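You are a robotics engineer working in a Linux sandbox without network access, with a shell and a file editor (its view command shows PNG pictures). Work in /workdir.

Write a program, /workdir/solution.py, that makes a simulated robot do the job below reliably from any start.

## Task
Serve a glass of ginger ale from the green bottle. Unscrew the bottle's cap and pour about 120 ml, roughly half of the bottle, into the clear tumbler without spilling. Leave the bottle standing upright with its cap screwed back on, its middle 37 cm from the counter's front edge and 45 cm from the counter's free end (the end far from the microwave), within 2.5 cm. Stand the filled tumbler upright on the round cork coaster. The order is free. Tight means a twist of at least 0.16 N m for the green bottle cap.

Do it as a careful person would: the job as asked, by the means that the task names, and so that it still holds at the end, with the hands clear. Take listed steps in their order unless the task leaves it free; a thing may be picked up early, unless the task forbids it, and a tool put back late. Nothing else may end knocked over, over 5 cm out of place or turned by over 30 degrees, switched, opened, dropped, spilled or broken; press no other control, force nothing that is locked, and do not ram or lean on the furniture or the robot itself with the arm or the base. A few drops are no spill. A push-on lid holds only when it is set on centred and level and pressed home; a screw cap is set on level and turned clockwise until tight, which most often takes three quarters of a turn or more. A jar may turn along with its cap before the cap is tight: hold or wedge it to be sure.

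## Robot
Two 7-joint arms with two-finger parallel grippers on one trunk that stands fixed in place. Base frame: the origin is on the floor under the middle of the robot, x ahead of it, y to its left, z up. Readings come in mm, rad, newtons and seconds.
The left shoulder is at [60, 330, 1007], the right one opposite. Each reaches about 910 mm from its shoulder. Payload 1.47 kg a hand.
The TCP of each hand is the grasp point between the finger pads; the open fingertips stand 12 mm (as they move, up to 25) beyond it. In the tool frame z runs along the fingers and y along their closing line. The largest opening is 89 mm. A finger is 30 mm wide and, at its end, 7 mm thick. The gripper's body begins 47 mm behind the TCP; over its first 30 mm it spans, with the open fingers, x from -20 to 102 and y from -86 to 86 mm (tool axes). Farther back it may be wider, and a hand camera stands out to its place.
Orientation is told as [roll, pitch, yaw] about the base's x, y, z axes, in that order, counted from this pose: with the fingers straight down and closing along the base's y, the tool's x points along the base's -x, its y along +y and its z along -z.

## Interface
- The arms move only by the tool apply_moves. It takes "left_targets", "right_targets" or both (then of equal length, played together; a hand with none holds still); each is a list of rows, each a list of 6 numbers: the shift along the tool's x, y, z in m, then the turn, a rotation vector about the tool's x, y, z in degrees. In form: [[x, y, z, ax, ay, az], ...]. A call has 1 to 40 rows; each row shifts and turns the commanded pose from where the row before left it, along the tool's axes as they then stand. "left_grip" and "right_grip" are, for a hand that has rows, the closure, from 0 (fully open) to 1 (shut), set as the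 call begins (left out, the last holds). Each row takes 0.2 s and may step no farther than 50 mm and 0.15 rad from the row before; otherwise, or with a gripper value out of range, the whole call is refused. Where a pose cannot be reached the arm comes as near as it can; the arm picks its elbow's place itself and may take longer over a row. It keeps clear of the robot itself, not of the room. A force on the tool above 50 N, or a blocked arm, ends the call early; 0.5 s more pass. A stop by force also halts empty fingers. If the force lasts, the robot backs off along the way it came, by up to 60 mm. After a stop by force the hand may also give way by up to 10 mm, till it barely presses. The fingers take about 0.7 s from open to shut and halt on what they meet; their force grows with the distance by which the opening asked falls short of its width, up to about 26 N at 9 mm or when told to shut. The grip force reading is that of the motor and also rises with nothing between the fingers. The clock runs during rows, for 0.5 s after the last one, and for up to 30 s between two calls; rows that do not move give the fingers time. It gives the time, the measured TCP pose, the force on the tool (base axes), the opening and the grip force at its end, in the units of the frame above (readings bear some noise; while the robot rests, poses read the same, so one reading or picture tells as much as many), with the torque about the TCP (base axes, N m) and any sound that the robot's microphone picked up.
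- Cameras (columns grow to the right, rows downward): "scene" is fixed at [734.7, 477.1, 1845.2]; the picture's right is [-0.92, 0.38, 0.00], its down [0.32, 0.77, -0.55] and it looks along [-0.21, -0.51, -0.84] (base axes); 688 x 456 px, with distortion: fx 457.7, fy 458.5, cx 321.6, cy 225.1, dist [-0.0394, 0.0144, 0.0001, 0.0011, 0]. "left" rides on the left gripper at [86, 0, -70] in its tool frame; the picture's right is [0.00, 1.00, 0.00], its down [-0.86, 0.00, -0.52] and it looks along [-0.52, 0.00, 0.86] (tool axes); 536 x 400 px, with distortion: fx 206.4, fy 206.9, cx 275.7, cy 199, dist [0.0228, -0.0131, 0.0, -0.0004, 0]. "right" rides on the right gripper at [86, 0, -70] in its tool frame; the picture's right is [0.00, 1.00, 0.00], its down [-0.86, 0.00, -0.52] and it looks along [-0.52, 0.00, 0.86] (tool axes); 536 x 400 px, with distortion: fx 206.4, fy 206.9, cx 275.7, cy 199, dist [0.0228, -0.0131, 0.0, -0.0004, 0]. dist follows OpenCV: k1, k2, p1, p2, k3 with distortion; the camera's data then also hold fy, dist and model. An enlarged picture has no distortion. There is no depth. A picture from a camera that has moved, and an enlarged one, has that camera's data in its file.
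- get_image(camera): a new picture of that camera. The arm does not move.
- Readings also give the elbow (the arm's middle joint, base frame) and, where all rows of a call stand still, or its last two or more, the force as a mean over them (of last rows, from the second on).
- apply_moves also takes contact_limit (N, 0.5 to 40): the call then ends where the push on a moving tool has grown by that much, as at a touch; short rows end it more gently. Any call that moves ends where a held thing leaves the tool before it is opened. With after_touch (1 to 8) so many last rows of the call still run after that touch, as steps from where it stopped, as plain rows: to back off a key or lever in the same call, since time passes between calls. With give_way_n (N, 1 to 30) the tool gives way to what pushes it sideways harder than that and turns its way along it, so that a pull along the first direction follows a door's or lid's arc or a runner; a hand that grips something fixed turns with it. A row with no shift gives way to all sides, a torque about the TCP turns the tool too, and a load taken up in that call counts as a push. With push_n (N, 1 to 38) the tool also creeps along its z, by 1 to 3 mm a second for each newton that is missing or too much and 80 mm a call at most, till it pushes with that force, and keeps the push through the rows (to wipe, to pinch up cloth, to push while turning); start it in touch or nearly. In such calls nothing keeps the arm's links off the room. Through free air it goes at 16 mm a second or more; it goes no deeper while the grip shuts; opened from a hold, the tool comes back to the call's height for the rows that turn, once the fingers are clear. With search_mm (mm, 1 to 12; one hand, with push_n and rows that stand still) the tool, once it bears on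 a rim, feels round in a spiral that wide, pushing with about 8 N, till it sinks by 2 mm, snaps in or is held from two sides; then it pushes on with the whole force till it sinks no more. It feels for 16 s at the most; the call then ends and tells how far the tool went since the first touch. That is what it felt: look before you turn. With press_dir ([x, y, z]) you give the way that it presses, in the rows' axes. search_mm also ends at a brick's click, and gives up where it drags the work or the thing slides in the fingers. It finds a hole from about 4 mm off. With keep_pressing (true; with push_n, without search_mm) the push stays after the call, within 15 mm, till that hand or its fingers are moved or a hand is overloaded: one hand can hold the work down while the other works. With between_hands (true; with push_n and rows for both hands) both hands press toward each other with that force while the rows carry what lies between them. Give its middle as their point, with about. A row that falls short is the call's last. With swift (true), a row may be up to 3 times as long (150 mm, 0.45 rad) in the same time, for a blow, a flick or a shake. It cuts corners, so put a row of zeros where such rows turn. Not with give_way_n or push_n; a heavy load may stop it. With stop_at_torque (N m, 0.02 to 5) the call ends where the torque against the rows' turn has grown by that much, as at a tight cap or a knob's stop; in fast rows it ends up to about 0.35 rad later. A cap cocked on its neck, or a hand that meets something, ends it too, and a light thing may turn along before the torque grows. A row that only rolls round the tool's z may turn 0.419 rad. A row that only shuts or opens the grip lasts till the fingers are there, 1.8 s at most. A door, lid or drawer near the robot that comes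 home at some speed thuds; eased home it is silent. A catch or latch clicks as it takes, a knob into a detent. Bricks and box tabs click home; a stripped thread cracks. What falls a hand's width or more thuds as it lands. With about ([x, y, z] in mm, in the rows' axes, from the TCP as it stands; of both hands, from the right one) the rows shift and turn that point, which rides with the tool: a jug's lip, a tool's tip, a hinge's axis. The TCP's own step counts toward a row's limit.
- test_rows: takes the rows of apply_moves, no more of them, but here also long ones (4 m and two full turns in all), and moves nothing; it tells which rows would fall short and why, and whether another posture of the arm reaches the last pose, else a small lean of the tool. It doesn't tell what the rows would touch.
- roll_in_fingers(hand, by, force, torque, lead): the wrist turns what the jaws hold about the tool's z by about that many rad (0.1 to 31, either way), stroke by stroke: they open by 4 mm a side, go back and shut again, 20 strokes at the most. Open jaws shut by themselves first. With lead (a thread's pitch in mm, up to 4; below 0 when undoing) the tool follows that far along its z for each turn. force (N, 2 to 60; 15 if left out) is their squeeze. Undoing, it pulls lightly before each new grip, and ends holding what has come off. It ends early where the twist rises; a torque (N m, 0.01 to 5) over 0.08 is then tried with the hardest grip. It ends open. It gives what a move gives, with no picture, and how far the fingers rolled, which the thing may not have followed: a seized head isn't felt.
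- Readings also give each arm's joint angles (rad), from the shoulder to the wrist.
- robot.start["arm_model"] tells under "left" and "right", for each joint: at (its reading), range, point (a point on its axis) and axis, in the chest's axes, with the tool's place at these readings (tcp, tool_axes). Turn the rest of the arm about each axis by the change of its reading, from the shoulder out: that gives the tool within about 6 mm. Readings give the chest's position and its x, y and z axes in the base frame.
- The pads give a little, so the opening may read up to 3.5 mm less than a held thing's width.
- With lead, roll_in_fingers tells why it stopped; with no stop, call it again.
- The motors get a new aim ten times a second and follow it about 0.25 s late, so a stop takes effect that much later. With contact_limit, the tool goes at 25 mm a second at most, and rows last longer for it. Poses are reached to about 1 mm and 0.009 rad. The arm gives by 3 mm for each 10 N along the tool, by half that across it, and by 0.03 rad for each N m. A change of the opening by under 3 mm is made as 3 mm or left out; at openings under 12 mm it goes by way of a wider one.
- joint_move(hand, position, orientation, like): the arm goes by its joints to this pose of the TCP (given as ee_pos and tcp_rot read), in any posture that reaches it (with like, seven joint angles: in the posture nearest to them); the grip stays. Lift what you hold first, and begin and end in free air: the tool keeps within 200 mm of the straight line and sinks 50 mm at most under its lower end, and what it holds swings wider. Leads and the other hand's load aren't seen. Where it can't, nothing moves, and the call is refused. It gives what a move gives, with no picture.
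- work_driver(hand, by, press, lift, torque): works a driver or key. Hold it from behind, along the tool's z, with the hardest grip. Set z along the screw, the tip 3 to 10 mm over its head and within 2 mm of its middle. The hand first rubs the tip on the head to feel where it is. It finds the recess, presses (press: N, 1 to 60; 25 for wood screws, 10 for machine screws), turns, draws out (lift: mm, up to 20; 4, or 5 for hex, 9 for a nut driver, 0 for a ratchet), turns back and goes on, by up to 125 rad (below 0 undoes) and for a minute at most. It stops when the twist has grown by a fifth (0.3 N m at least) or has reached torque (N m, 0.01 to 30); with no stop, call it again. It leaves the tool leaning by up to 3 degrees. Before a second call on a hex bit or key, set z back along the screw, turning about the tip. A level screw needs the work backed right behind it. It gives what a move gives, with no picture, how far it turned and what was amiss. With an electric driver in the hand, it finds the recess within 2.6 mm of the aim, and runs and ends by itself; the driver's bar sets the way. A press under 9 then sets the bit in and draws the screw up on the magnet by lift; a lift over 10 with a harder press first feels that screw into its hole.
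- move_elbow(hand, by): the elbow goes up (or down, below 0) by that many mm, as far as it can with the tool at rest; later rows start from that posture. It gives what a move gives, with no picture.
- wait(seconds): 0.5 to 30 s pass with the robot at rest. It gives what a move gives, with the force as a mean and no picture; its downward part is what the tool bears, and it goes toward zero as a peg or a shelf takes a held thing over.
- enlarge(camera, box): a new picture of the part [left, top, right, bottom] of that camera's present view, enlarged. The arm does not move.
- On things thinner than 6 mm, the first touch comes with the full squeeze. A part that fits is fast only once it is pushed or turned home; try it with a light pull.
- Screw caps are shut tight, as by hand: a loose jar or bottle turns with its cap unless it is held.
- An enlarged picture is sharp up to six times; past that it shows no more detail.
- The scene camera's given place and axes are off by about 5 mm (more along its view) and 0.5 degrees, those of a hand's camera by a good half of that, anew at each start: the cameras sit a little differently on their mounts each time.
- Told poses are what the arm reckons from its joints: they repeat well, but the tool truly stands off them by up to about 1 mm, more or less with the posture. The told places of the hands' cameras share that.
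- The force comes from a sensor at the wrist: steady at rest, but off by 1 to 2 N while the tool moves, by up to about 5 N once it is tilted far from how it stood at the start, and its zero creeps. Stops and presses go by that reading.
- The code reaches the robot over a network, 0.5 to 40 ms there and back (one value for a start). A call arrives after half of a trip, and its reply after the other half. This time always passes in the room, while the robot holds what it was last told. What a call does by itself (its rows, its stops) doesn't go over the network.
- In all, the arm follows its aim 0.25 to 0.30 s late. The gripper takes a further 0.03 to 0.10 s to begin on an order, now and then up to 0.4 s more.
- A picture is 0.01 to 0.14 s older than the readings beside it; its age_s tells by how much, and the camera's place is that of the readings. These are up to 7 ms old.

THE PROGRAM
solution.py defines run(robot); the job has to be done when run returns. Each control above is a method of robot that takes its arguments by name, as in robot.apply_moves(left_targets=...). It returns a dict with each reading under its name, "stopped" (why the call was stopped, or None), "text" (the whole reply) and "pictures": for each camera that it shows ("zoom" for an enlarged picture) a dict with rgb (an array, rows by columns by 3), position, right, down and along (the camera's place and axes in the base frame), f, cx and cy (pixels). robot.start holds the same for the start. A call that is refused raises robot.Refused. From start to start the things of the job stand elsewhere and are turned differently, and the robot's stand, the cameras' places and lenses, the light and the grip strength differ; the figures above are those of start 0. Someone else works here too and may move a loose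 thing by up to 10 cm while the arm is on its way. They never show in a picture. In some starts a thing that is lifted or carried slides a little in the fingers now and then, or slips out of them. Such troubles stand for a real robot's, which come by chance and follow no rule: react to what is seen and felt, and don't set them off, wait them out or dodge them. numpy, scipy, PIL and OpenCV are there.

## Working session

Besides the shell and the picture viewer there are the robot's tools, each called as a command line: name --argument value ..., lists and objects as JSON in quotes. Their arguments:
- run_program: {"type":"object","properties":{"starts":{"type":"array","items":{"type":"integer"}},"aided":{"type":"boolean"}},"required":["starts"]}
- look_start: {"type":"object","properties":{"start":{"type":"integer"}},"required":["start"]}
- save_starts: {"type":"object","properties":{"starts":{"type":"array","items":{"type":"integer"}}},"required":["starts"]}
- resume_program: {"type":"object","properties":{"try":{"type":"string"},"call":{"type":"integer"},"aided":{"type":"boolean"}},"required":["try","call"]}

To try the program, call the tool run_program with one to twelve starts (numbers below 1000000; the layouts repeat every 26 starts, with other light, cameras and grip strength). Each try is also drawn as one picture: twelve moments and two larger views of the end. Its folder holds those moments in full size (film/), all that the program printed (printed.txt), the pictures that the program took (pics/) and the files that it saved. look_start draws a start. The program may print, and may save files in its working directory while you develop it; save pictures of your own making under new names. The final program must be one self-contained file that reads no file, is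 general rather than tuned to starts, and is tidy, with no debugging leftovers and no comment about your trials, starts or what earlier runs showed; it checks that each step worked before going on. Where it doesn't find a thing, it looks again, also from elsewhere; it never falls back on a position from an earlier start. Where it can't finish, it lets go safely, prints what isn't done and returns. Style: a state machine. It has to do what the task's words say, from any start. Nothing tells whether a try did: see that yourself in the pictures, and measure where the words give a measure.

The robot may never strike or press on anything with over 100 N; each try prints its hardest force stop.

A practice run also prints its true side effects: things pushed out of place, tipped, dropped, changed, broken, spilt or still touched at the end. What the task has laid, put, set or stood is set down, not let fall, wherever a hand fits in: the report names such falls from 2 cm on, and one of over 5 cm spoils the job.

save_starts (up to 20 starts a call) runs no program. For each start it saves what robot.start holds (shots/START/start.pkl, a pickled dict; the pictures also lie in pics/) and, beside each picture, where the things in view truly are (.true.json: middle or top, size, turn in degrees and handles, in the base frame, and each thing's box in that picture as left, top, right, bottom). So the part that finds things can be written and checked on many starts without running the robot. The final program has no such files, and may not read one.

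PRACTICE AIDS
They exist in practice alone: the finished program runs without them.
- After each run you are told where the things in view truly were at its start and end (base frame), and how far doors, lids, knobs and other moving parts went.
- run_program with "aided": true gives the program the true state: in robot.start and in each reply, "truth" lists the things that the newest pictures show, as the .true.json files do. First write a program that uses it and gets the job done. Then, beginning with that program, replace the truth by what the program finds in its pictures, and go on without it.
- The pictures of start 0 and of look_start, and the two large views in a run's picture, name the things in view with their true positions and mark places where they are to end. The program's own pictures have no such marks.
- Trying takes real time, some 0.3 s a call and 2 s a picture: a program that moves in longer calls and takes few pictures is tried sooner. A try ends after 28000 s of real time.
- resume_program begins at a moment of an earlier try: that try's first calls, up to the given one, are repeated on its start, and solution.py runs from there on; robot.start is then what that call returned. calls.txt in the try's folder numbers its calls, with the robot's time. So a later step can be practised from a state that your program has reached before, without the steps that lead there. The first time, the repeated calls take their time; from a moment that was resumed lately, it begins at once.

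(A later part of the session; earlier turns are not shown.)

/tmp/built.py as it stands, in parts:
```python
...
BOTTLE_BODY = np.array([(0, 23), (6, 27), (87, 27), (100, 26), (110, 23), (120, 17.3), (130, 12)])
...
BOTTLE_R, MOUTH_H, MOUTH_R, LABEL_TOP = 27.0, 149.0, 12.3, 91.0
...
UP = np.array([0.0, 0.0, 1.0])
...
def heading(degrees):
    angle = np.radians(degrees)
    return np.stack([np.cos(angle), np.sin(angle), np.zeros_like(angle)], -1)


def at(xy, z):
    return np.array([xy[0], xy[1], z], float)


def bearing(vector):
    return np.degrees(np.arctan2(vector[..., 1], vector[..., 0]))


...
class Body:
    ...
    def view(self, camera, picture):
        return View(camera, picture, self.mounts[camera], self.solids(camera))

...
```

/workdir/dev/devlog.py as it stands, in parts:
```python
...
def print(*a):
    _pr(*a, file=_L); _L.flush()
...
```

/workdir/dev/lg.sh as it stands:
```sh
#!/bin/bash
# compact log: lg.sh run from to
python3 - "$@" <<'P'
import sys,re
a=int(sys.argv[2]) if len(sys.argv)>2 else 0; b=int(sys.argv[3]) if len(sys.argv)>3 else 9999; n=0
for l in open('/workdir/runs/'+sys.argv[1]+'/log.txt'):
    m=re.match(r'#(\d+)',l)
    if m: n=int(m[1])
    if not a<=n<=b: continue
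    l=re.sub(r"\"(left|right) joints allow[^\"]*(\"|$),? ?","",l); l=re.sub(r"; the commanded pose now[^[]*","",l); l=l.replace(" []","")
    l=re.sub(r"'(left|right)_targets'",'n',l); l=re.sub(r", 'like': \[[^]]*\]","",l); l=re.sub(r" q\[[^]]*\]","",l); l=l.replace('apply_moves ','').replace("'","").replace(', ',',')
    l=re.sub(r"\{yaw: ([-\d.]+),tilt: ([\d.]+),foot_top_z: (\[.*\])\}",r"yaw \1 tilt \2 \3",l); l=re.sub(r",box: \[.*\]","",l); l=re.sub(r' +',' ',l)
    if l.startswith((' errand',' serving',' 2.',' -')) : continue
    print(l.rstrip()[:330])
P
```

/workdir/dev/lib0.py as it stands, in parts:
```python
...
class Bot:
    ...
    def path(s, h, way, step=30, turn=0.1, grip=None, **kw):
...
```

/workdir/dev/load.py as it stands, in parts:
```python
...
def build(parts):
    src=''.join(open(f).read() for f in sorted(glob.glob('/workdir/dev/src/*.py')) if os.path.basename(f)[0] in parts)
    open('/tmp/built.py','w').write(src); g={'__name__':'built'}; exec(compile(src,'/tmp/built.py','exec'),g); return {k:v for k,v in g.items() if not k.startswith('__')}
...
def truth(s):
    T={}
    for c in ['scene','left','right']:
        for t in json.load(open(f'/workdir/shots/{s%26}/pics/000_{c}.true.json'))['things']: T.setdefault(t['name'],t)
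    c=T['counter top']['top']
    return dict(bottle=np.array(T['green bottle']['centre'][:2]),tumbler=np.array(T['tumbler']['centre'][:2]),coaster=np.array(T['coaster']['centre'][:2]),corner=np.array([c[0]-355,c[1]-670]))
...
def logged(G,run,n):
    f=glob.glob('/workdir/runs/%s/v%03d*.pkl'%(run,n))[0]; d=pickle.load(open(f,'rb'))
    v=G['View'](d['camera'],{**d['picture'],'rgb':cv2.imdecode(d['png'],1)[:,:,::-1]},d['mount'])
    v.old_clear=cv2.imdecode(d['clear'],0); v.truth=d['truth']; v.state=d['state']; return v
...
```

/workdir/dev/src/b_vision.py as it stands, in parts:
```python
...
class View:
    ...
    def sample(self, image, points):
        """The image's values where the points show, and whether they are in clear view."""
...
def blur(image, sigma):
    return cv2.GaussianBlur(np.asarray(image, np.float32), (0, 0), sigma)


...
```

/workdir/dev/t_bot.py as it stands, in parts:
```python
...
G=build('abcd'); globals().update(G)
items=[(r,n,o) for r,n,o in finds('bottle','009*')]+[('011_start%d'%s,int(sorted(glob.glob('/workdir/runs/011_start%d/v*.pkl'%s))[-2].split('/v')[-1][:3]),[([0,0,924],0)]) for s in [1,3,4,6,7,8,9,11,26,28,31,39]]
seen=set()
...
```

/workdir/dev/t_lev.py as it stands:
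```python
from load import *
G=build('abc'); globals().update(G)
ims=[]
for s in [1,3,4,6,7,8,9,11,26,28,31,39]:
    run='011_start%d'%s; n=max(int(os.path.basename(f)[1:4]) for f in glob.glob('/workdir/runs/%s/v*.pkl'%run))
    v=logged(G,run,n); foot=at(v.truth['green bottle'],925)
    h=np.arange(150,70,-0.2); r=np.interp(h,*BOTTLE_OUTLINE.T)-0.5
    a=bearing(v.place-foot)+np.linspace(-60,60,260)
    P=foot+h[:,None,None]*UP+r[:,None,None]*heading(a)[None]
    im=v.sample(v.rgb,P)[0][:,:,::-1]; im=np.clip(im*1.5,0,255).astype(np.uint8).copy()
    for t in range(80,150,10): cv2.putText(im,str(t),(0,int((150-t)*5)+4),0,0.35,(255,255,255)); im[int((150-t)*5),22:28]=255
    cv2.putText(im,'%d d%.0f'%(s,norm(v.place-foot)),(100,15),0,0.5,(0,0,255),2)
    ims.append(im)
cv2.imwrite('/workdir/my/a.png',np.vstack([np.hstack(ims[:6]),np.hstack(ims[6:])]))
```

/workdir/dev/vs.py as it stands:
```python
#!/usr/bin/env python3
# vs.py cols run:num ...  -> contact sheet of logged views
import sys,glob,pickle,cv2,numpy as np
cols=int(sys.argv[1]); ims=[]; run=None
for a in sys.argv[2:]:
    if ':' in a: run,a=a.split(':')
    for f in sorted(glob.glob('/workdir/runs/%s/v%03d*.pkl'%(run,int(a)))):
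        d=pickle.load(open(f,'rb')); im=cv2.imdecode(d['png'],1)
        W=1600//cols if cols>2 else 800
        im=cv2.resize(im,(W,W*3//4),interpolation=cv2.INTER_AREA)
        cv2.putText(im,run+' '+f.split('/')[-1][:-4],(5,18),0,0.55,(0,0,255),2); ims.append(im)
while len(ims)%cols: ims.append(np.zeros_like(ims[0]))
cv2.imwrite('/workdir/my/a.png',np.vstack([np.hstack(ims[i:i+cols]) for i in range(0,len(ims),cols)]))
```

```bash
cd /workdir/dev; ls /workdir/runs; ./lg.sh 010_start5 66 140 | cut -c1-200 | head -120
```

```text
003_start3
004_start0
005_start0
006_start0
007_start10
007_start12
007_start16
007_start2
007_start21
007_start24
007_start3
007_start5
008_start0
008_start13
008_start2
008_start5
009_start0
009_start13
009_start2
009_start5
010_start5
011_start1
011_start11
011_start26
011_start28
011_start3
011_start31
011_start39
011_start4
011_start6
011_start7
011_start8
011_start9
012_start0
#66 t=169.5 (3s) wait {seconds: 0.5} | l p[350.1,520.0,1214.7] w30.0 F[0.14,-0.16,-0.56] T[0.0,0.02,-0.01] | r p[432.3,90.1,984.8] w51.6 F[0.56,0.03,0.51] T[-0.13,0.01,0.06]
 truth green bottle [ 432. 92. 1000.] yaw 162.0 tilt 0 [925.0,1074.0]
 truth tumbler [525. 179. 977.] yaw 106.0 tilt 0 [931.0,1023.0]
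 truth coaster [524. 177. 928.] yaw 1.0 tilt 0 [925.0,931.0]
 truth green bottle cap [ 350. 520. 1198.] yaw 137.0 tilt 0 [1190.0,1205.0]
#67 t=171.7 (7s) {n: 8} | l p[430.0,419.7,960.3] w30.0 F[-0.1,0.0,-0.4] T[-0.01,0.0,0.0]
 truth green bottle cap [430. 420. 943.] yaw 137.0 tilt 0 [936.0,951.0]
#68 t=173.5 (6s) {n: 6,contact_limit: 3.0} | l p[430.0,420.2,950.4] w30.0 F[-0.3,-0.2,0.2] T[0.0,-0.04,0.01] STOP stopped in row 6 (left hand): the force on the tool changed by as much as was asked["s
 truth green bottle cap [430. 420. 933.] yaw 137.0 tilt 0 [925.0,940.0]
#69 t=174.7 (3s) {n: 1,left_grip: 0.0} | l p[429.8,420.2,950.2] w88.8 F[0.03,-0.25,-0.44] T[0.03,-0.04,0.0]
#70 t=176.3 (5s) {n: 5} | l p[429.2,420.3,1148.9] w88.8 F[0.3,0.0,-0.6] T[0.0,0.05,-0.01]
left -100.0 5.908399594238632 [ inf inf inf inf inf inf inf inf inf inf inf inf inf 5.91 inf inf]
#71 t=177.6 (3s) joint_move {hand: left} | l p[349.9,520.3,1215.4] w88.8 F[0.2,-0.2,-0.9] T[0.05,0.03,0.0]
#72 t=180.8 (7s) joint_move {hand: left} | l p[538.0,244.6,1149.3] w88.8 F[-0.2,-0.2,-0.3] T[-0.02,-0.04,-0.03]
#73 t=183.2 (5s) {n: 9} | l p[527.8,176.9,994.7] w88.8 F[-0.3,3.1,5.4] T[0.09,-0.07,0.01]
 truth tumbler [524. 175. 977.] yaw 105.0 tilt 0 [931.0,1023.0]
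#74 t=184.7 (3s) {n: 1,left_grip: 1.0} | l p[526.7,175.6,994.6] w76.5 F[0.38,1.17,3.98] T[-0.06,-0.01,-0.08]
 truth tumbler [526. 173. 977.] yaw 106.0 tilt 0 [931.0,1023.0]
#75 t=185.5 (2s) {n: 1} | l p[526.6,174.8,997.9] w76.5 F[0.0,-0.1,-2.8] T[-0.02,-0.02,-0.05]
 truth tumbler [525. 172. 980.] yaw 106.0 tilt 0 [934.0,1026.0]
#76 t=186.3 (2s) {n: 1} | r p[433.0,92.5,1011.5] w51.6 F[0.5,0.3,-2.0] T[-0.08,0.02,0.03]
 truth green bottle [ 433. 95. 1026.] yaw 162.0 tilt 0 [951.0,1100.0]
#77 t=187.5 (3s) {n: 3} | r p[414.3,164.5,1022.6] w51.6 F[0.7,-0.1,-2.2] T[-0.06,0.03,0.06]
 truth green bottle [ 414. 167. 1037.] yaw 170.0 tilt 0 [963.0,1112.0]
#78 t=187.5 (2s) get_image {camera: right}
#79 t=187.5 (2s) get_image {camera: left}
#80 t=190.6 (11s) {n: 12} | r p[425.7,165.0,1034.9] w51.6 F[0.6,0.4,-2.2] T[-0.07,0.01,0.05]
 truth green bottle [ 438. 169. 1042.] yaw 156.0 tilt 60 [976.0,1108.0]
#81 t=191.7 (11s) wait {seconds: 0.5} | l p[526.8,175.1,997.7] w76.5 F[0.0,-0.22,-2.67] T[0.05,-0.02,-0.06] | r p[425.7,165.1,1034.9] w51.6 F[0.7,0.49,-2.18] T[-0.09,0.02,0.09]
W 60 191.7 -2.67 -2.18 [-0.09,0.02,0.09]
#82 t=192.7 (3s) wait {seconds: 0.5} | l p[526.8,175.1,997.7] w76.5 F[0.01,-0.22,-2.64] T[0.02,-0.03,-0.03] | r p[425.7,165.1,1034.9] w51.6 F[0.72,0.48,-2.16] T[-0.08,0.01,0.07]
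W 60 192.7 -2.64 -2.16 [-0.08,0.01,0.07]
#83 t=193.8 (2s) wait {seconds: 0.5} | l p[526.8,175.1,997.7] w76.5 F[0.01,-0.22,-2.64] T[0.07,-0.01,-0.06] | r p[425.7,165.1,1034.9] w51.6 F[0.73,0.47,-2.14] T[-0.06,0.03,0.07]
W 60 193.8 -2.64 -2.14 [-0.06,0.03,0.07]
#84 t=194.5 (6s) {n: 1} | r p[422.6,164.9,1039.2] w51.6 F[0.6,0.3,-2.2] T[-0.08,0.01,0.05]
 truth green bottle [ 435. 168. 1045.] yaw 149.0 tilt 68 [986.0,1103.0]
M 68 194.5 -2.7
#85 t=195.6 (11s) wait {seconds: 0.5} | l p[526.8,175.1,997.7] w76.5 F[-0.01,-0.18,-2.65] T[0.04,-0.01,-0.06] | r p[422.6,165.2,1039.8] w51.6 F[0.41,0.19,-2.26] T[-0.04,0.01,0.02]
 truth green bottle [ 436. 169. 1045.] yaw 149.0 tilt 68 [986.0,1104.0]
W 68 195.6 -2.65 -2.26 [-0.04,0.01,0.02]
#86 t=196.6 (4s) wait {seconds: 0.5} | l p[526.8,175.1,997.7] w76.5 F[-0.05,-0.19,-2.63] T[0.02,-0.02,-0.04] | r p[422.5,165.2,1039.8] w51.6 F[0.4,0.22,-2.27] T[-0.07,0.02,0.03]
W 68 196.6 -2.63 -2.27 [-0.07,0.02,0.03]
#87 t=196.6 (3s) get_image {camera: right}
#88 t=196.6 (2s) enlarge {camera: left}
#89 t=197.6 (13s) {n: 1} | r p[422.7,164.9,1043.6] w51.6 F[0.6,0.4,-2.2] T[-0.05,0.02,0.06]
 truth green bottle [ 436. 169. 1047.] yaw 139.0 tilt 74 [995.0,1099.0]
M 74 197.6 -2.7
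#90 t=198.6 (25s) wait {seconds: 0.5} | l p[526.8,175.1,997.7] w76.5 F[-0.03,-0.23,-2.73] T[0.01,-0.01,-0.05] | r p[422.8,164.8,1043.5] w51.6 F[0.62,0.28,-2.24] T[-0.03,0.02,0.08]
W 74 198.6 -2.73 -2.24 [-0.03,0.02,0.08]
#91 t=199.7 (24s) wait {seconds: 0.5} | l p[526.8,175.1,997.7] w76.5 F[-0.04,-0.23,-2.76] T[0.01,-0.01,-0.06] | r p[422.8,164.8,1043.6] w51.6 F[0.66,0.29,-2.22] T[-0.02,0.02,0.06]
W 74 199.7 -2.76 -2.22 [-0.02,0.02,0.06]
#92 t=199.7 (3s) get_image {camera: right}
#93 t=199.7 (5s) enlarge {camera: left}
#94 t=200.9 (23s) wait {seconds: 0.5} | l p[526.8,175.1,997.7] w76.5 F[0.0,-0.22,-2.8] T[0.02,-0.01,-0.05] | r p[422.8,164.8,1043.5] w51.6 F[0.68,0.27,-2.22] T[-0.04,0.01,0.08]
W 74 200.9 -2.8 -2.22 [-0.04,0.01,0.08]
#95 t=201.9 (16s) wait {seconds: 0.5} | l p[526.8,175.1,997.7] w76.5 F[-0.03,-0.24,-2.79] T[0.04,-0.03,-0.03] | r p[422.8,164.8,1043.5] w51.6 F[0.7,0.28,-2.21] T[-0.01,0.02,0.07]
W 74 201.9 -2.79 -2.21 [-0.01,0.02,0.07]
#96 t=202.7 (12s) {n: 1} | r p[422.8,165.1,1048.8] w51.6 F[0.7,0.1,-1.9] T[-0.07,0.01,0.05]
 truth green bottle [ 437. 169. 1051.] yaw 126.0 tilt 80 [1006.0,1097.0]
M 80 202.7 -3.0
#97 t=203.8 (18s) wait {seconds: 0.5} | l p[526.8,175.0,997.6] w76.5 F[-0.03,-0.25,-3.01] T[0.04,-0.03,-0.03] | r p[422.8,165.3,1048.2] w51.6 F[0.72,0.23,-1.71] T[-0.06,0.01,0.07]
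W 80 203.8 -3.01 -1.71 [-0.06,0.01,0.07]
#98 t=204.8 (19s) wait {seconds: 0.5} | l p[526.8,175.0,997.6] w76.5 F[-0.04,-0.21,-3.13] T[0.02,-0.02,-0.04] | r p[422.8,165.3,1048.3] w51.6 F[0.72,0.23,-1.56] T[-0.08,0.01,0.06]
W 80 204.8 -3.13 -1.56 [-0.08,0.01,0.06]
#99 t=204.8 (3s) get_image {camera: right}
#100 t=204.8 (4s) enlarge {camera: left}
#101 t=206.0 (28s) wait {seconds: 0.5} | l p[526.8,175.0,997.6] w76.5 F[-0.05,-0.19,-3.19] T[0.03,-0.02,-0.05] | r p[422.8,165.3,1048.2] w51.6 F[0.71,0.22,-1.54] T[-0.08,0.01,0.05]
W 80 206.0 -3.19 -1.54 [-0.08,0.01,0.05]
#102 t=207.1 (27s) wait {seconds: 0.5} | l p[526.8,175.0,997.6] w76.5 F[-0.03,-0.2,-3.21] T[0.05,-0.02,-0.06] | r p[422.8,165.3,1048.3] w51.6 F[0.67,0.21,-1.48] T[-0.1,0.01,0.05]
W 80 207.1 -3.21 -1.48 [-0.1,0.01,0.05]
#103 t=208.1 (26s) wait {seconds: 0.5} | l p[526.8,175.1,997.6] w76.5 F[-0.04,-0.19,-3.25] T[0.04,-0.02,-0.05] | r p[422.8,165.3,1048.3] w51.6 F[0.63,0.22,-1.45] T[-0.07,0.02,0.04]
W 80 208.1 -3.25 -1.45 [-0.07,0.02,0.04]
#104 t=209.1 (28s) wait {seconds: 0.5} | l p[526.8,175.0,997.6] w76.5 F[-0.05,-0.22,-3.29] T[0.01,-0.02,-0.04] | r p[422.8,165.3,1048.3] w51.6 F[0.65,0.21,-1.44] T[-0.07,0.01,0.05]
W 80 209.1 -3.29 -1.44 [-0.07,0.01,0.05]
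#105 t=210.2 (21s) wait {seconds: 0.5} | l p[526.8,175.0,997.6] w76.5 F[-0.02,-0.21,-3.31] T[0.03,-0.02,-0.05] | r p[422.8,165.3,1048.3] w51.6 F[0.63,0.21,-1.39] T[-0.08,0.01,0.06]
W 80 210.2 -3.31 -1.39 [-0.08,0.01,0.06]
#106 t=211.0 (22s) {n: 1} | r p[423.7,165.4,1055.7] w51.6 F[0.6,0.3,-1.7] T[-0.04,0.03,0.02]
 truth green bottle [ 438. 169. 1057.] yaw 109.0 tilt 86 [1018.0,1095.0]
M 86 211.0 -3.3
#107 t=212.0 (30s) wait {seconds: 0.5} | l p[526.8,175.0,997.5] w76.5 F[-0.03,-0.19,-3.47] T[0.01,-0.03,-0.03] | r p[423.7,165.3,1055.7] w51.6 F[0.43,0.23,-1.49] T[-0.04,0.03,0.03]
W 86 212.0 -3.47 -1.49 [-0.04,0.03,0.03]
#108 t=213.0 (34s) wait {seconds: 0.5} | l p[526.8,175.0,997.5] w76.5 F[-0.05,-0.19,-3.6] T[0.02,-0.03,-0.03] | r p[423.7,165.3,1055.7] w51.6 F[0.51,0.25,-1.37] T[-0.04,0.03,0.04]
W 86 213.0 -3.6 -1.37 [-0.04,0.03,0.04]
#109 t=213.0 (4s) get_image {camera: right}
#110 t=213.0 (5s) enlarge {camera: left}
#111 t=214.2 (24s) wait {seconds: 0.5} | l p[526.8,175.0,997.5] w76.5 F[-0.07,-0.22,-3.67] T[0.03,-0.02,-0.04] | r p[423.7,165.3,1055.7] w51.6 F[0.47,0.23,-1.27] T[-0.03,0.02,0.02]
W 86 214.2 -3.67 -1.27 [-0.03,0.02,0.02]
#112 t=215.3 (20s) wait {seconds: 0.5} | l p[526.8,175.0,997.5] w76.5 F[-0.08,-0.21,-3.71] T[0.01,-0.02,-0.05] | r p[423.7,165.3,1055.7] w51.6 F[0.47,0.26,-1.23] T[-0.02,0.03,0.01]
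W 86 215.3 -3.71 -1.23 [-0.02,0.03,0.01]
#113 t=216.3 (25s) wait {seconds: 0.5} | l p[526.8,175.0,997.5] w76.5 F[-0.09,-0.22,-3.79] T[0.06,-0.05,-0.03] | r p[423.7,165.3,1055.7] w51.6 F[0.46,0.3,-1.24] T[-0.06,0.02,0.03]
W 86 216.3 -3.79 -1.24 [-0.06,0.02,0.03]
#114 t=217.3 (24s) wait {seconds: 0.5} | l p[526.8,175.0,997.5] w76.5 F[-0.1,-0.23,-3.79] T[0.04,-0.03,-0.05] | r p[423.7,165.2,1055.7] w51.6 F[0.48,0.26,-1.21] T[-0.03,0.02,0.05]
W 86 217.3 -3.79 -1.21 [-0.03,0.02,0.05]
#115 t=218.4 (18s) wait {seconds: 0.5} | l p[526.8,175.0,997.5] w76.5 F[-0.09,-0.21,-3.75] T[0.03,-0.03,-0.04] | r p[423.7,165.3,1055.7] w51.6 F[0.51,0.24,-1.21] T[-0.02,0.03,0.02]
W 86 218.4 -3.75 -1.21 [-0.02,0.03,0.02]
#116 t=219.2 (16s) {n: 1} | r p[425.5,165.8,1061.7] w51.6 F[0.5,0.5,-1.1] T[-0.05,0.03,0.04]
 truth green bottle [ 440. 169. 1061.] yaw 89.0 tilt 92 [1025.0,1097.0]
M 92 219.2 -3.8
#117 t=220.2 (20s) wait {seconds: 0.5} | l p[526.8,175.0,997.4] w76.5 F[-0.13,-0.23,-3.96] T[0.0,-0.03,-0.02] | r p[425.5,165.7,1061.5] w51.6 F[0.56,0.31,-1.02] T[-0.04,0.04,0.06]
W 92 220.2 -3.96 -1.02 [-0.04,0.04,0.06]
#118 t=221.8 (31s) {n: 5} | r p[425.4,164.7,1033.4] w51.6 F[0.2,0.3,-0.5] T[-0.1,0.0,0.0]
 truth green bottle [ 438. 168. 1041.] yaw 156.0 tilt 60 [975.0,1106.0]
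M 60 221.8
#119 t=222.9 (8s) wait {seconds: 0.5} | l p[526.8,175.0,997.4] w76.5 F[-0.14,-0.22,-4.15] T[0.07,-0.05,-0.02] | r p[425.4,164.6,1033.8] w51.6 F[0.33,0.35,-0.4] T[-0.11,0.0,0.0]
W 60 222.9 -4.15 -0.4 [-0.11,0.0,0.0]
#120 t=223.9 (5s) wait {seconds: 0.5} | l p[526.8,175.0,997.4] w76.5 F[-0.14,-0.24,-4.1] T[0.04,-0.03,-0.05] | r p[425.4,164.6,1033.7] w51.6 F[0.32,0.34,-0.43] T[-0.11,-0.01,0.01]
W 60 223.9 -4.1 -0.43 [-0.11,-0.01,0.01]
#121 t=224.9 (5s) wait {seconds: 0.5} | l p[526.8,175.0,997.4] w76.5 F[-0.17,-0.23,-4.11] T[-0.01,-0.03,-0.03] | r p[425.4,164.6,1033.7] w51.6 F[0.3,0.33,-0.42] T[-0.11,0.0,0.03]
W 60 224.9 -4.11 -0.42 [-0.11,0.0,0.03]
#122 t=226.0 (4s) wait {seconds: 0.5} | l p[526.8,175.0,997.4] w76.5 F[-0.16,-0.23,-4.13] T[0.02,-0.05,0.0] | r p[425.4,164.6,1033.7] w51.6 F[0.29,0.32,-0.45] T[-0.11,-0.01,0.02]
W 60 226.0 -4.13 -0.45 [-0.11,-0.01,0.02]
#123 t=229.0 (13s) {n: 12} | r p[414.6,163.9,1022.8] w51.6 F[0.7,0.3,-0.6] T[-0.08,0.04,0.09]
 truth green bottle [ 414. 166. 1037.] yaw 170.0 tilt 0 [963.0,1112.0]
#124 t=230.0 (4s) wait {seconds: 0.5} | l p[526.8,175.0,997.4] w76.5 F[-0.21,-0.2,-4.09] T[0.01,-0.05,-0.01] | r p[414.7,164.1,1023.3] w51.6 F[0.53,0.41,-0.63] T[-0.09,0.04,0.07]
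W 0 230.0 -4.09 -0.63 [-0.09,0.04,0.07]
#125 t=231.4 (6s) {n: 5,contact_limit: 3.5} | l p[527.1,174.6,994.7] w76.5 F[-0.1,-0.4,-0.7] T[-0.04,-0.09,-0.05] STOP stopped in row 4 (left hand): the force on the tool changed by as much as was ask
 truth tumbler [526. 172. 977.] yaw 106.0 tilt 0 [931.0,1023.0]
#126 t=232.4 (3s) {n: 1,left_grip: 0.0} | l p[527.1,174.6,994.7] w88.8 F[-0.18,-0.28,-0.11] T[0.02,-0.03,-0.04]
#127 t=233.8 (4s) {n: 3} | l p[538.1,243.8,1034.7] w88.8 F[-0.1,-0.5,-0.2] T[0.01,-0.04,-0.05]
#128 t=233.8 (3s) enlarge {camera: left}
```

```bash
cd /workdir/dev; sed -i 's/BOTTLE_OUTLINE/BOTTLE_BODY/' t_lev.py; python3 t_lev.py; cat t_flow2.py | head -60
```

```text
exec(open('t_flow.py').read().split('def sim(x)')[0].replace("    if th%4==0: print","    if 0: print"))
VEQ=np.array([(z<0).sum()*cell for z in tab])
tt=np.arange(191,231,0.05); tilt=np.interp(tt,ts,ths)
def sim(x,kind):
    V0,k,h0,p,dth=x[:5]; V=V0; out=[]
    for th in tilt:
        th=max(th+dth,40)
        if kind: h=(V-np.interp(th,TH,VEQ)-h0*6)/30
        else: h=(head(V,th)-h0)/5
        V-=0.05*k*(max(h,0))**p; out.append(V0-V)
    return np.array(out)
for kind in (0,1):
  for fix in ([(0,225),(4,0)],[(0,225)],[(0,225),(3,2.0)],[(0,225),(3,2.0),(2,0)],[(0,225),(3,1.5),(2,0)]):
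    def res(x):
        o=sim(x,kind); return np.concatenate([np.interp(T-0.5,tt,o)-(L-x[5])*100,[30*(x[i]-v) for i,v in fix]])
    r=least_squares(res,[225,10,1,2,0.5,2.645],diff_step=1e-2,x_scale=[10,2,1,.3,1,.03],bounds=([100,0,-5,0.5,-9,0],[300,90,9,4,9,9])); print(kind,r.x,np.sqrt(np.mean(r.fun**2)).round(2),r.fun.round(0).astype(int))
```

View /workdir/my/a.png

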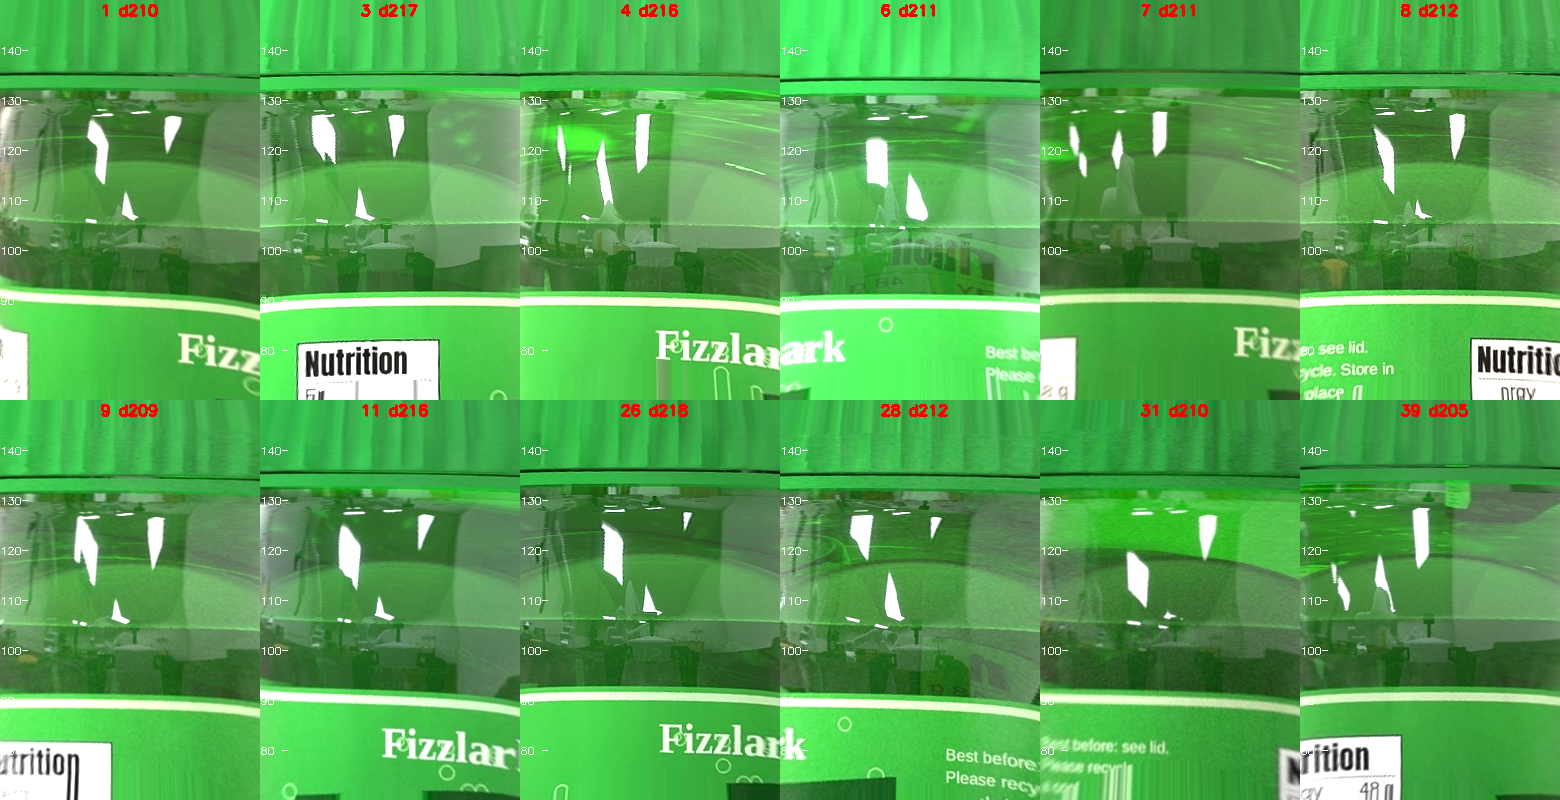

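```bash
cd /workdir/dev; cat >> src/b_vision.py <<'E'


def liquid_level(view, foot):
    """The height of the drink in the standing bottle, if it shows over the label; else None.

    The wall is lighter over the level than under it.  The label's top serves as the mark.
    """
    step = 0.25
    heights = np.arange(LABEL_TOP - 7, LABEL_TOP + 45, step)[:, None, None]
    around = heading(bearing(view.place - foot) + np.linspace(-45, 45, 61))
    wall = foot + heights * UP + np.interp(heights, *BOTTLE_BODY.T) * around
    grey = ndimage.uniform_filter(view.sample(blur(view.grey, 1.0), wall)[0], 3)
    rise = grey[6:] - grey[:-6]
    label = ndimage.median_filter(rise[:50].argmin(0), 15, mode="nearest")
    profile = np.median(np.take_along_axis(rise, label + np.arange(140)[:, None], 0), 1)
    level = 12 + np.argmax(profile[12:])
    return LABEL_TOP + step * level if profile[0] < -0.2 and profile[level] > 0.06 else None
E
cat > t_lev2.py <<'E'
from load import *
src=open('src/b_vision.py').read()
G=build('abc'); globals().update(G)
exec(src[src.index('def liquid_level'):].replace("    return LABEL_TOP +","    p=profile.copy(); p[max(level-8,0):level+8]=0; print('   lab %.2f lev %.3f next %.3f'%(profile[0],profile[level],p[12:].max()),end=' ')\n    return LABEL_TOP +"),globals())
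for s in [1,3,4,6,7,8,9,11,26,28,31,39]:
    run='011_start%d'%s; n=max(int(os.path.basename(f)[1:4]) for f in glob.glob('/workdir/runs/%s/v*.pkl'%run))
    for k in (n,n-1):
        v=logged(G,run,k); foot=at(v.truth['green bottle'],924)+np.random.randn(3)*(1.5,1.5,0.3)
        print(s,liquid_level(v,foot),end=' | ')
    print()
for run,k in (('009_start5',52),('009_start5',98)):
    v=logged(G,run,k); print(run,liquid_level(v,at(v.truth['green bottle'],924)))
E
python3 t_lev2.py
```

```text
   lab -0.88 lev 0.266 next 0.182 1 99.5 |    lab -0.77 lev 0.233 next 0.136 1 100.0 | 
   lab -0.93 lev 0.212 next 0.187 3 99.75 |    lab -0.84 lev 0.182 next 0.161 3 104.75 | 
   lab -0.88 lev 0.317 next 0.131 4 100.0 |    lab -0.80 lev 0.313 next 0.122 4 100.0 | 
   lab -0.91 lev 0.196 next 0.156 6 100.5 |    lab -0.79 lev 0.204 next 0.141 6 100.25 | 
   lab -0.83 lev 0.275 next 0.107 7 100.25 |    lab -0.74 lev 0.270 next 0.114 7 100.0 | 
   lab -0.92 lev 0.262 next 0.181 8 99.25 |    lab -0.81 lev 0.232 next 0.174 8 99.5 | 
   lab -0.85 lev 0.231 next 0.194 9 100.5 |    lab -0.75 lev 0.243 next 0.173 9 100.0 | 
   lab -0.93 lev 0.223 next 0.134 11 99.5 |    lab -0.81 lev 0.202 next 0.140 11 99.5 | 
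   lab -0.93 lev 0.243 next 0.174 26 99.5 |    lab -0.82 lev 0.207 next 0.159 26 99.75 | 
   lab -0.91 lev 0.271 next 0.173 28 100.5 |    lab -0.85 lev 0.254 next 0.116 28 100.0 | 
   lab -0.89 lev 0.257 next 0.154 31 100.25 |    lab -0.82 lev 0.245 next 0.140 31 99.75 | 
   lab -0.84 lev 0.303 next 0.180 39 99.75 |    lab -0.76 lev 0.247 next 0.175 39 99.5 | 
   lab -0.82 lev 0.236 next 0.126 009_start5 99.75
   lab -0.81 lev 0.244 next 0.125 009_start5 99.5
```

```bash
cd /workdir/dev; ./vs.py 4 009_start5:66 69 72 79 85 87 89 93 010_start5:87 92 99 109
```

```text
(no output)
```

View /workdir/my/a.png

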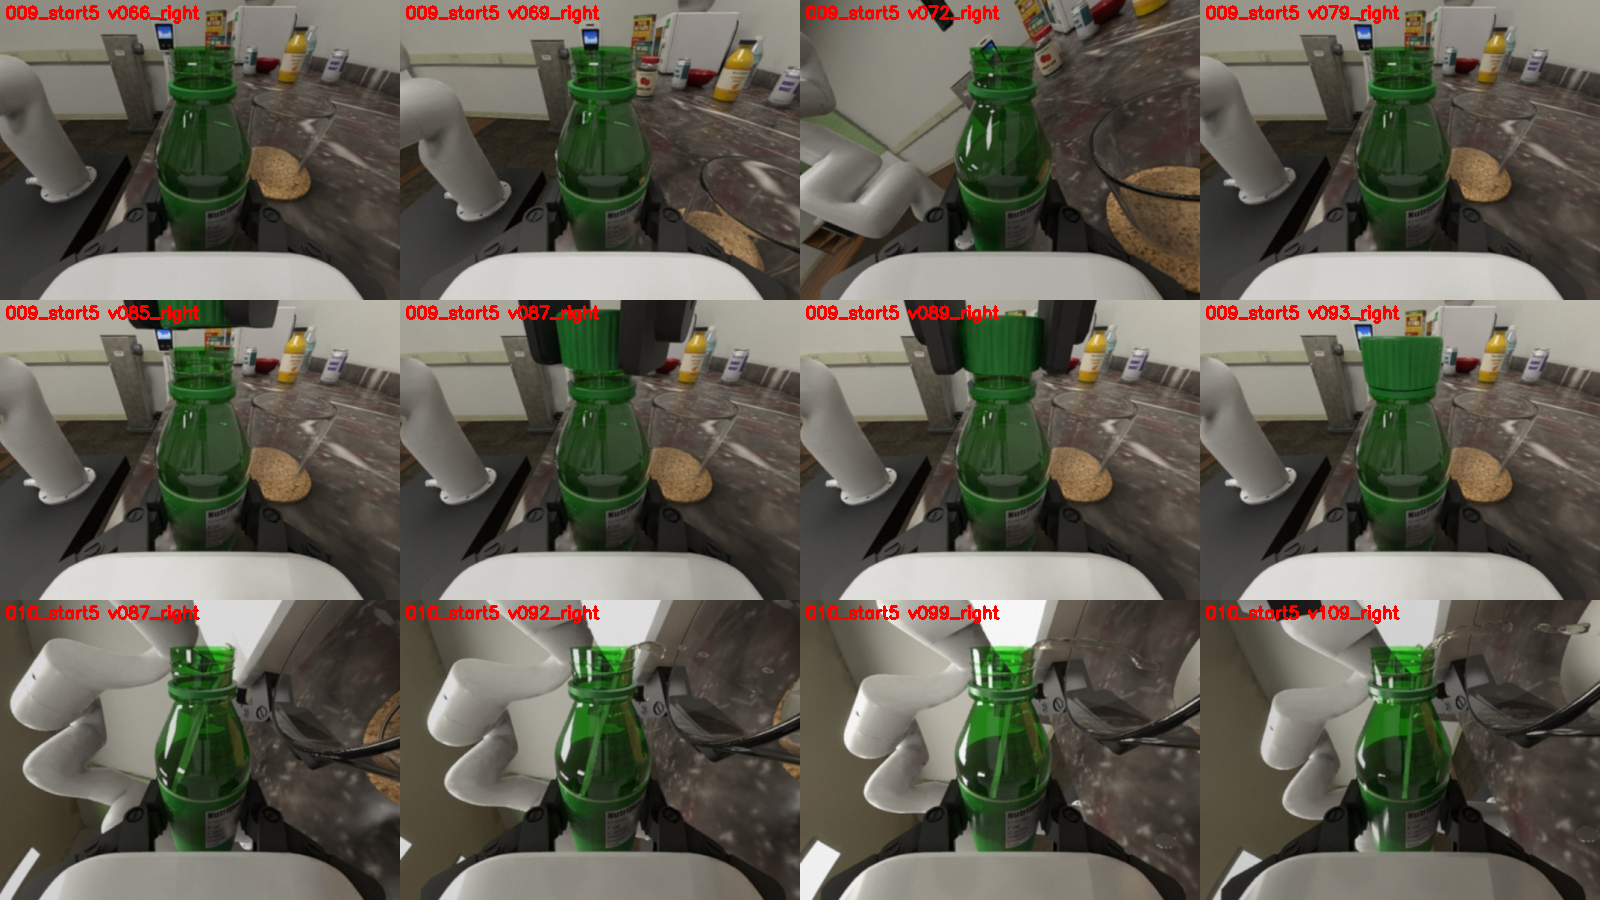

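```bash
cd /workdir/dev; cat > t_lev3.py <<'E'
from load import *
G=build('abc'); globals().update(G)
def prof(view, foot, A=60, q=25, gap=5, mode=0):
    step = 0.25
    heights = np.arange(LABEL_TOP - 7, LABEL_TOP + 45, step)[:, None, None]
    around = heading(bearing(view.place - foot) + np.linspace(-A, A, 61))
    wall = foot + heights * UP + np.interp(heights, *BOTTLE_BODY.T) * around
    grey = ndimage.uniform_filter(view.sample(blur(view.grey, 1.0), wall)[0], (2,5))
    rise = grey[gap:] - grey[:-gap]
    label = ndimage.median_filter(rise[:50].argmin(0), 11, mode="nearest")
    R=np.take_along_axis(rise, label + np.arange(140)[:, None], 0)
    if mode==1: R=ndimage.maximum_filter1d(R,3,axis=0)
    return np.percentile(R,q,1),R
V=[]
np.random.seed(0)
for s in [1,3,4,6,7,8,9,11,26,28,31,39]:
    run='011_start%d'%s; n=max(int(os.path.basename(f)[1:4]) for f in glob.glob('/workdir/runs/%s/v*.pkl'%run))
    v=logged(G,run,n); V.append((v,at(v.truth['green bottle'],924)+np.random.randn(3)*(1.5,1.5,0.3)))
for A in (50,60,70):
  for q in (15,25,35):
    for gap,mode in ((3,1),(5,0),(5,1)):
        out=[]
        for v,f in V:
            p,_=prof(v,f,A,q,gap,mode); t=p[50:62].max(); p=p.copy(); p[47:65]=-1; out.append((t,p[12:].max()))
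        o=np.array(out); print(A,q,gap,mode,'true min %.3f mean %.3f false max %.3f mean %.3f margin %.3f'%(o[:,0].min(),o[:,0].mean(),o[:,1].max(),o[:,1].mean(),(o[:,0]-o[:,1]).min()))
ims=[cv2.resize(np.clip(prof(v,f,70)[1][::-1]*400+128,0,255).astype(np.uint8),(260,400)) for v,f in V]
cv2.imwrite('/workdir/my/a.png',np.vstack([np.hstack(ims[:6]),np.hstack(ims[6:])]))
E
python3 t_lev3.py
```

```text
50 15 3 1 true min -0.001 mean 0.032 false max 0.077 mean 0.041 margin -0.072
50 15 5 0 true min -0.015 mean 0.052 false max 0.098 mean 0.056 margin -0.042
50 15 5 1 true min -0.001 mean 0.092 false max 0.146 mean 0.087 margin -0.054
50 25 3 1 true min 0.008 mean 0.074 false max 0.103 mean 0.063 margin -0.070
50 25 5 0 true min 0.009 mean 0.094 false max 0.146 mean 0.092 margin -0.058
50 25 5 1 true min 0.016 mean 0.127 false max 0.188 mean 0.129 margin -0.050
50 35 3 1 true min 0.021 mean 0.105 false max 0.135 mean 0.095 margin -0.063
50 35 5 0 true min 0.059 mean 0.124 false max 0.171 mean 0.126 margin -0.058
50 35 5 1 true min 0.075 mean 0.151 false max 0.243 mean 0.174 margin -0.102
60 15 3 1 true min 0.000 mean 0.046 false max 0.068 mean 0.030 margin -0.062
60 15 5 0 true min 0.003 mean 0.042 false max 0.076 mean 0.033 margin -0.035
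60 15 5 1 true min 0.006 mean 0.085 false max 0.110 mean 0.059 margin -0.038
60 25 3 1 true min 0.012 mean 0.078 false max 0.086 mean 0.049 margin -0.061
60 25 5 0 true min 0.023 mean 0.074 false max 0.110 mean 0.061 margin -0.039
60 25 5 1 true min 0.058 mean 0.118 false max 0.148 mean 0.085 margin -0.008
60 35 3 1 true min 0.023 mean 0.115 false max 0.110 mean 0.075 margin -0.066
60 35 5 0 true min 0.064 mean 0.109 false max 0.150 mean 0.097 margin -0.050
60 35 5 1 true min 0.111 mean 0.144 false max 0.177 mean 0.133 margin -0.032
70 15 3 1 true min -0.002 mean 0.029 false max 0.056 mean 0.021 margin -0.025
70 15 5 0 true min -0.009 mean 0.026 false max 0.063 mean 0.019 margin -0.024
70 15 5 1 true min -0.002 mean 0.058 false max 0.088 mean 0.039 margin -0.020
70 25 3 1 true min 0.006 mean 0.055 false max 0.073 mean 0.035 margin -0.043
70 25 5 0 true min 0.003 mean 0.054 false max 0.085 mean 0.043 margin -0.034
70 25 5 1 true min 0.016 mean 0.096 false max 0.114 mean 0.068 margin -0.037
70 35 3 1 true min 0.017 mean 0.091 false max 0.093 mean 0.059 margin -0.049
70 35 5 0 true min 0.032 mean 0.089 false max 0.112 mean 0.071 margin -0.030
70 35 5 1 true min 0.052 mean 0.126 false max 0.161 mean 0.108 margin -0.035
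```

View /workdir/my/a.png

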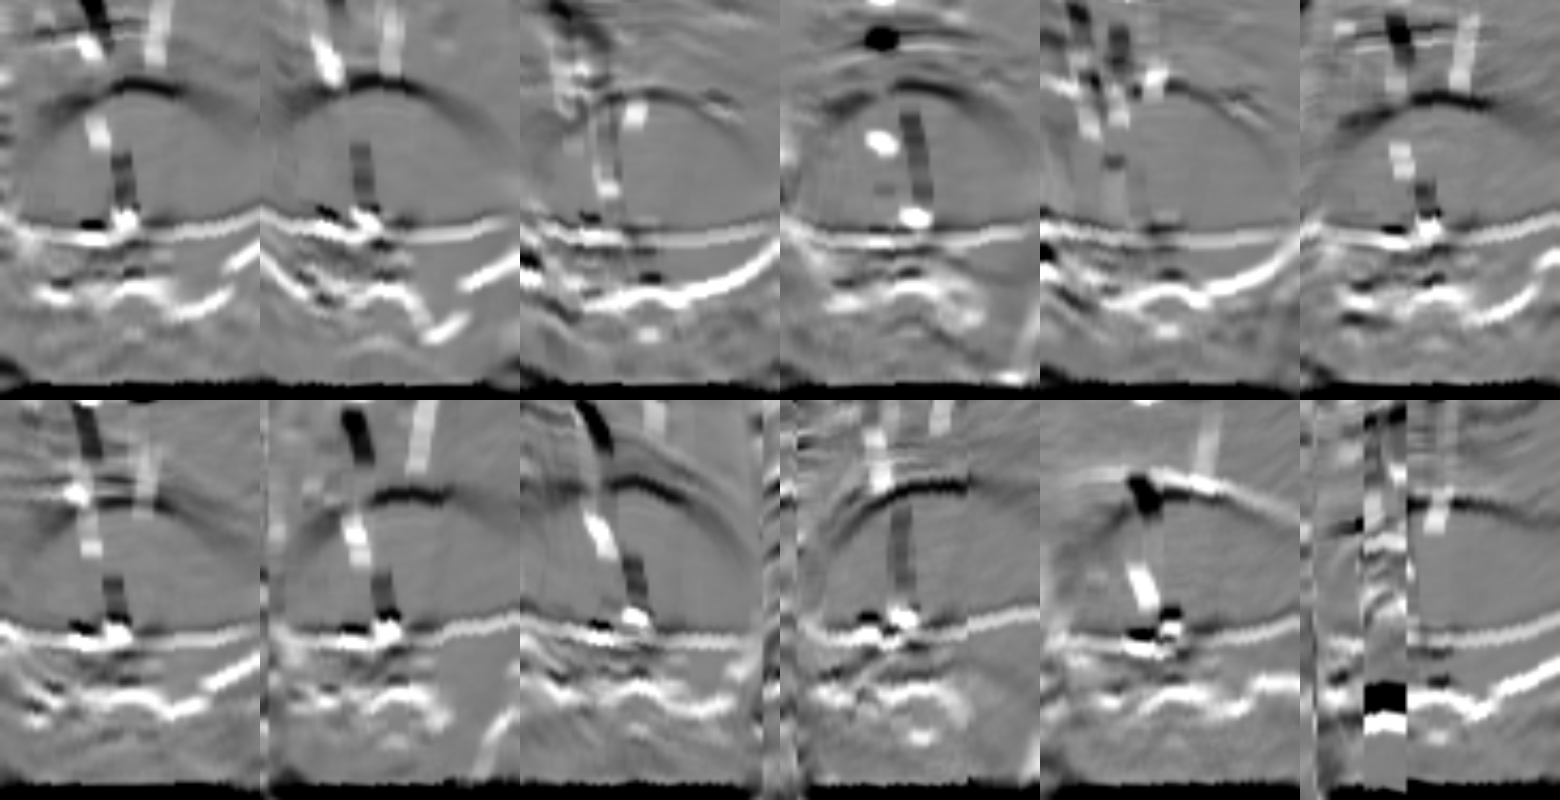

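```bash
cd /workdir/dev; python3 - <<'E'
s=open('src/b_vision.py').read()
s=s[:s.index('def liquid_level')]+'''def liquid_level(view, foot):
    """The height of the drink in the standing bottle, if it shows over the label; else None.

    The level is a smooth line with a lighter wall over it.  The label's top serves as the mark.
    """
    step, angles = 0.25, np.linspace(-60, 60, 61)
    heights = np.arange(LABEL_TOP - 12, LABEL_TOP + 42, step)[:, None, None]
    around = heading(bearing(view.place - foot) + angles)
    wall = foot + heights * UP + np.interp(heights, *BOTTLE_BODY.T) * around
    grey = ndimage.uniform_filter(view.sample(blur(view.grey, 1.0), wall)[0], (2, 5))
    rise, rows = grey[4:] - grey[:-4], np.arange(20, len(grey) - 24)[:, None]
    lighter, darker = -np.inf, np.inf
    for slope, bow in itertools.product(np.arange(-8, 9), np.arange(-16, 25, 2)):
        curve = slope * np.sin(np.radians(angles)) + bow * (1 - np.cos(np.radians(angles)))
        along = np.take_along_axis(rise, rows + np.round(curve).astype(int), 0)
        lighter = np.maximum(lighter, np.percentile(along, 20, 1))
        darker = np.minimum(darker, np.median(along, 1))
    label = np.argmin(darker[:56])
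    level = label + 12 + np.argmax(lighter[label + 12:])
    plain = darker[label] < -0.3 and lighter[level] > 0.06
    return LABEL_TOP + step * (level - label) if plain else None
'''
open('src/b_vision.py','w').write(s)
E
cat > t_lev2.py <<'E'
from load import *
import time
src=open('src/b_vision.py').read()
G=build('abc'); globals().update(G)
exec(src[src.index('def liquid_level'):].replace("    return LABEL_TOP +","    p=lighter.copy(); p[max(level-8,0):level+8]=0; print('   lab %.2f lev %.3f next %.3f'%(darker[label],lighter[level],p[label+12:].max()),end=' ')\n    return LABEL_TOP +"),globals())
for s in [1,3,4,6,7,8,9,11,26,28,31,39]:
    run='011_start%d'%s; n=max(int(os.path.basename(f)[1:4]) for f in glob.glob('/workdir/runs/%s/v*.pkl'%run))
    for k in (n,n-1):
        v=logged(G,run,k); foot=at(v.truth['green bottle'],924)+np.random.randn(3)*(1.5,1.5,0.3); t=time.time()
        print(s,liquid_level(v,foot),end=' | ')
    print('%.2f'%(time.time()-t))
for run,k in (('009_start5',52),('009_start5',98)):
    v=logged(G,run,k); print(run,liquid_level(v,at(v.truth['green bottle'],924)))
E
python3 t_lev2.py
```

```text
   lab -0.59 lev 0.149 next 0.091 1 105.5 |    lab -0.52 lev 0.097 next 0.093 1 99.5 | 0.26
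   lab -0.60 lev 0.167 next 0.050 3 104.5 |    lab -0.57 lev 0.084 next 0.041 3 104.25 | 0.28
   lab -0.61 lev 0.136 next 0.130 4 100.0 |    lab -0.53 lev 0.148 next 0.087 4 99.5 | 0.28
   lab -0.60 lev 0.149 next 0.032 6 104.75 |    lab -0.54 lev 0.110 next 0.028 6 104.5 | 0.27
   lab -0.59 lev 0.162 next 0.091 7 100.0 |    lab -0.49 lev 0.118 next 0.066 7 100.0 | 0.29
   lab -0.61 lev 0.147 next 0.100 8 105.25 |    lab -0.54 lev 0.116 next 0.092 8 105.0 | 0.33
   lab -0.57 lev 0.105 next 0.044 9 105.0 |    lab -0.53 lev 0.130 next 0.095 9 104.25 | 0.32
   lab -0.60 lev 0.144 next 0.016 11 104.0 |    lab -0.56 lev 0.124 next 0.018 11 104.75 | 0.34
   lab -0.58 lev 0.121 next 0.082 26 105.0 |    lab -0.56 lev 0.110 next 0.086 26 104.25 | 0.31
   lab -0.63 lev 0.119 next 0.033 28 105.0 |    lab -0.59 lev 0.097 next 0.049 28 104.25 | 0.29
   lab -0.59 lev 0.100 next 0.061 31 104.5 |    lab -0.54 lev 0.086 next 0.074 31 99.5 | 0.27
   lab -0.59 lev 0.171 next 0.114 39 105.25 |    lab -0.52 lev 0.124 next 0.117 39 105.0 | 0.31
   lab -0.56 lev 0.105 next 0.092 009_start5 100.0
   lab -0.55 lev 0.102 next 0.087 009_start5 99.0
```

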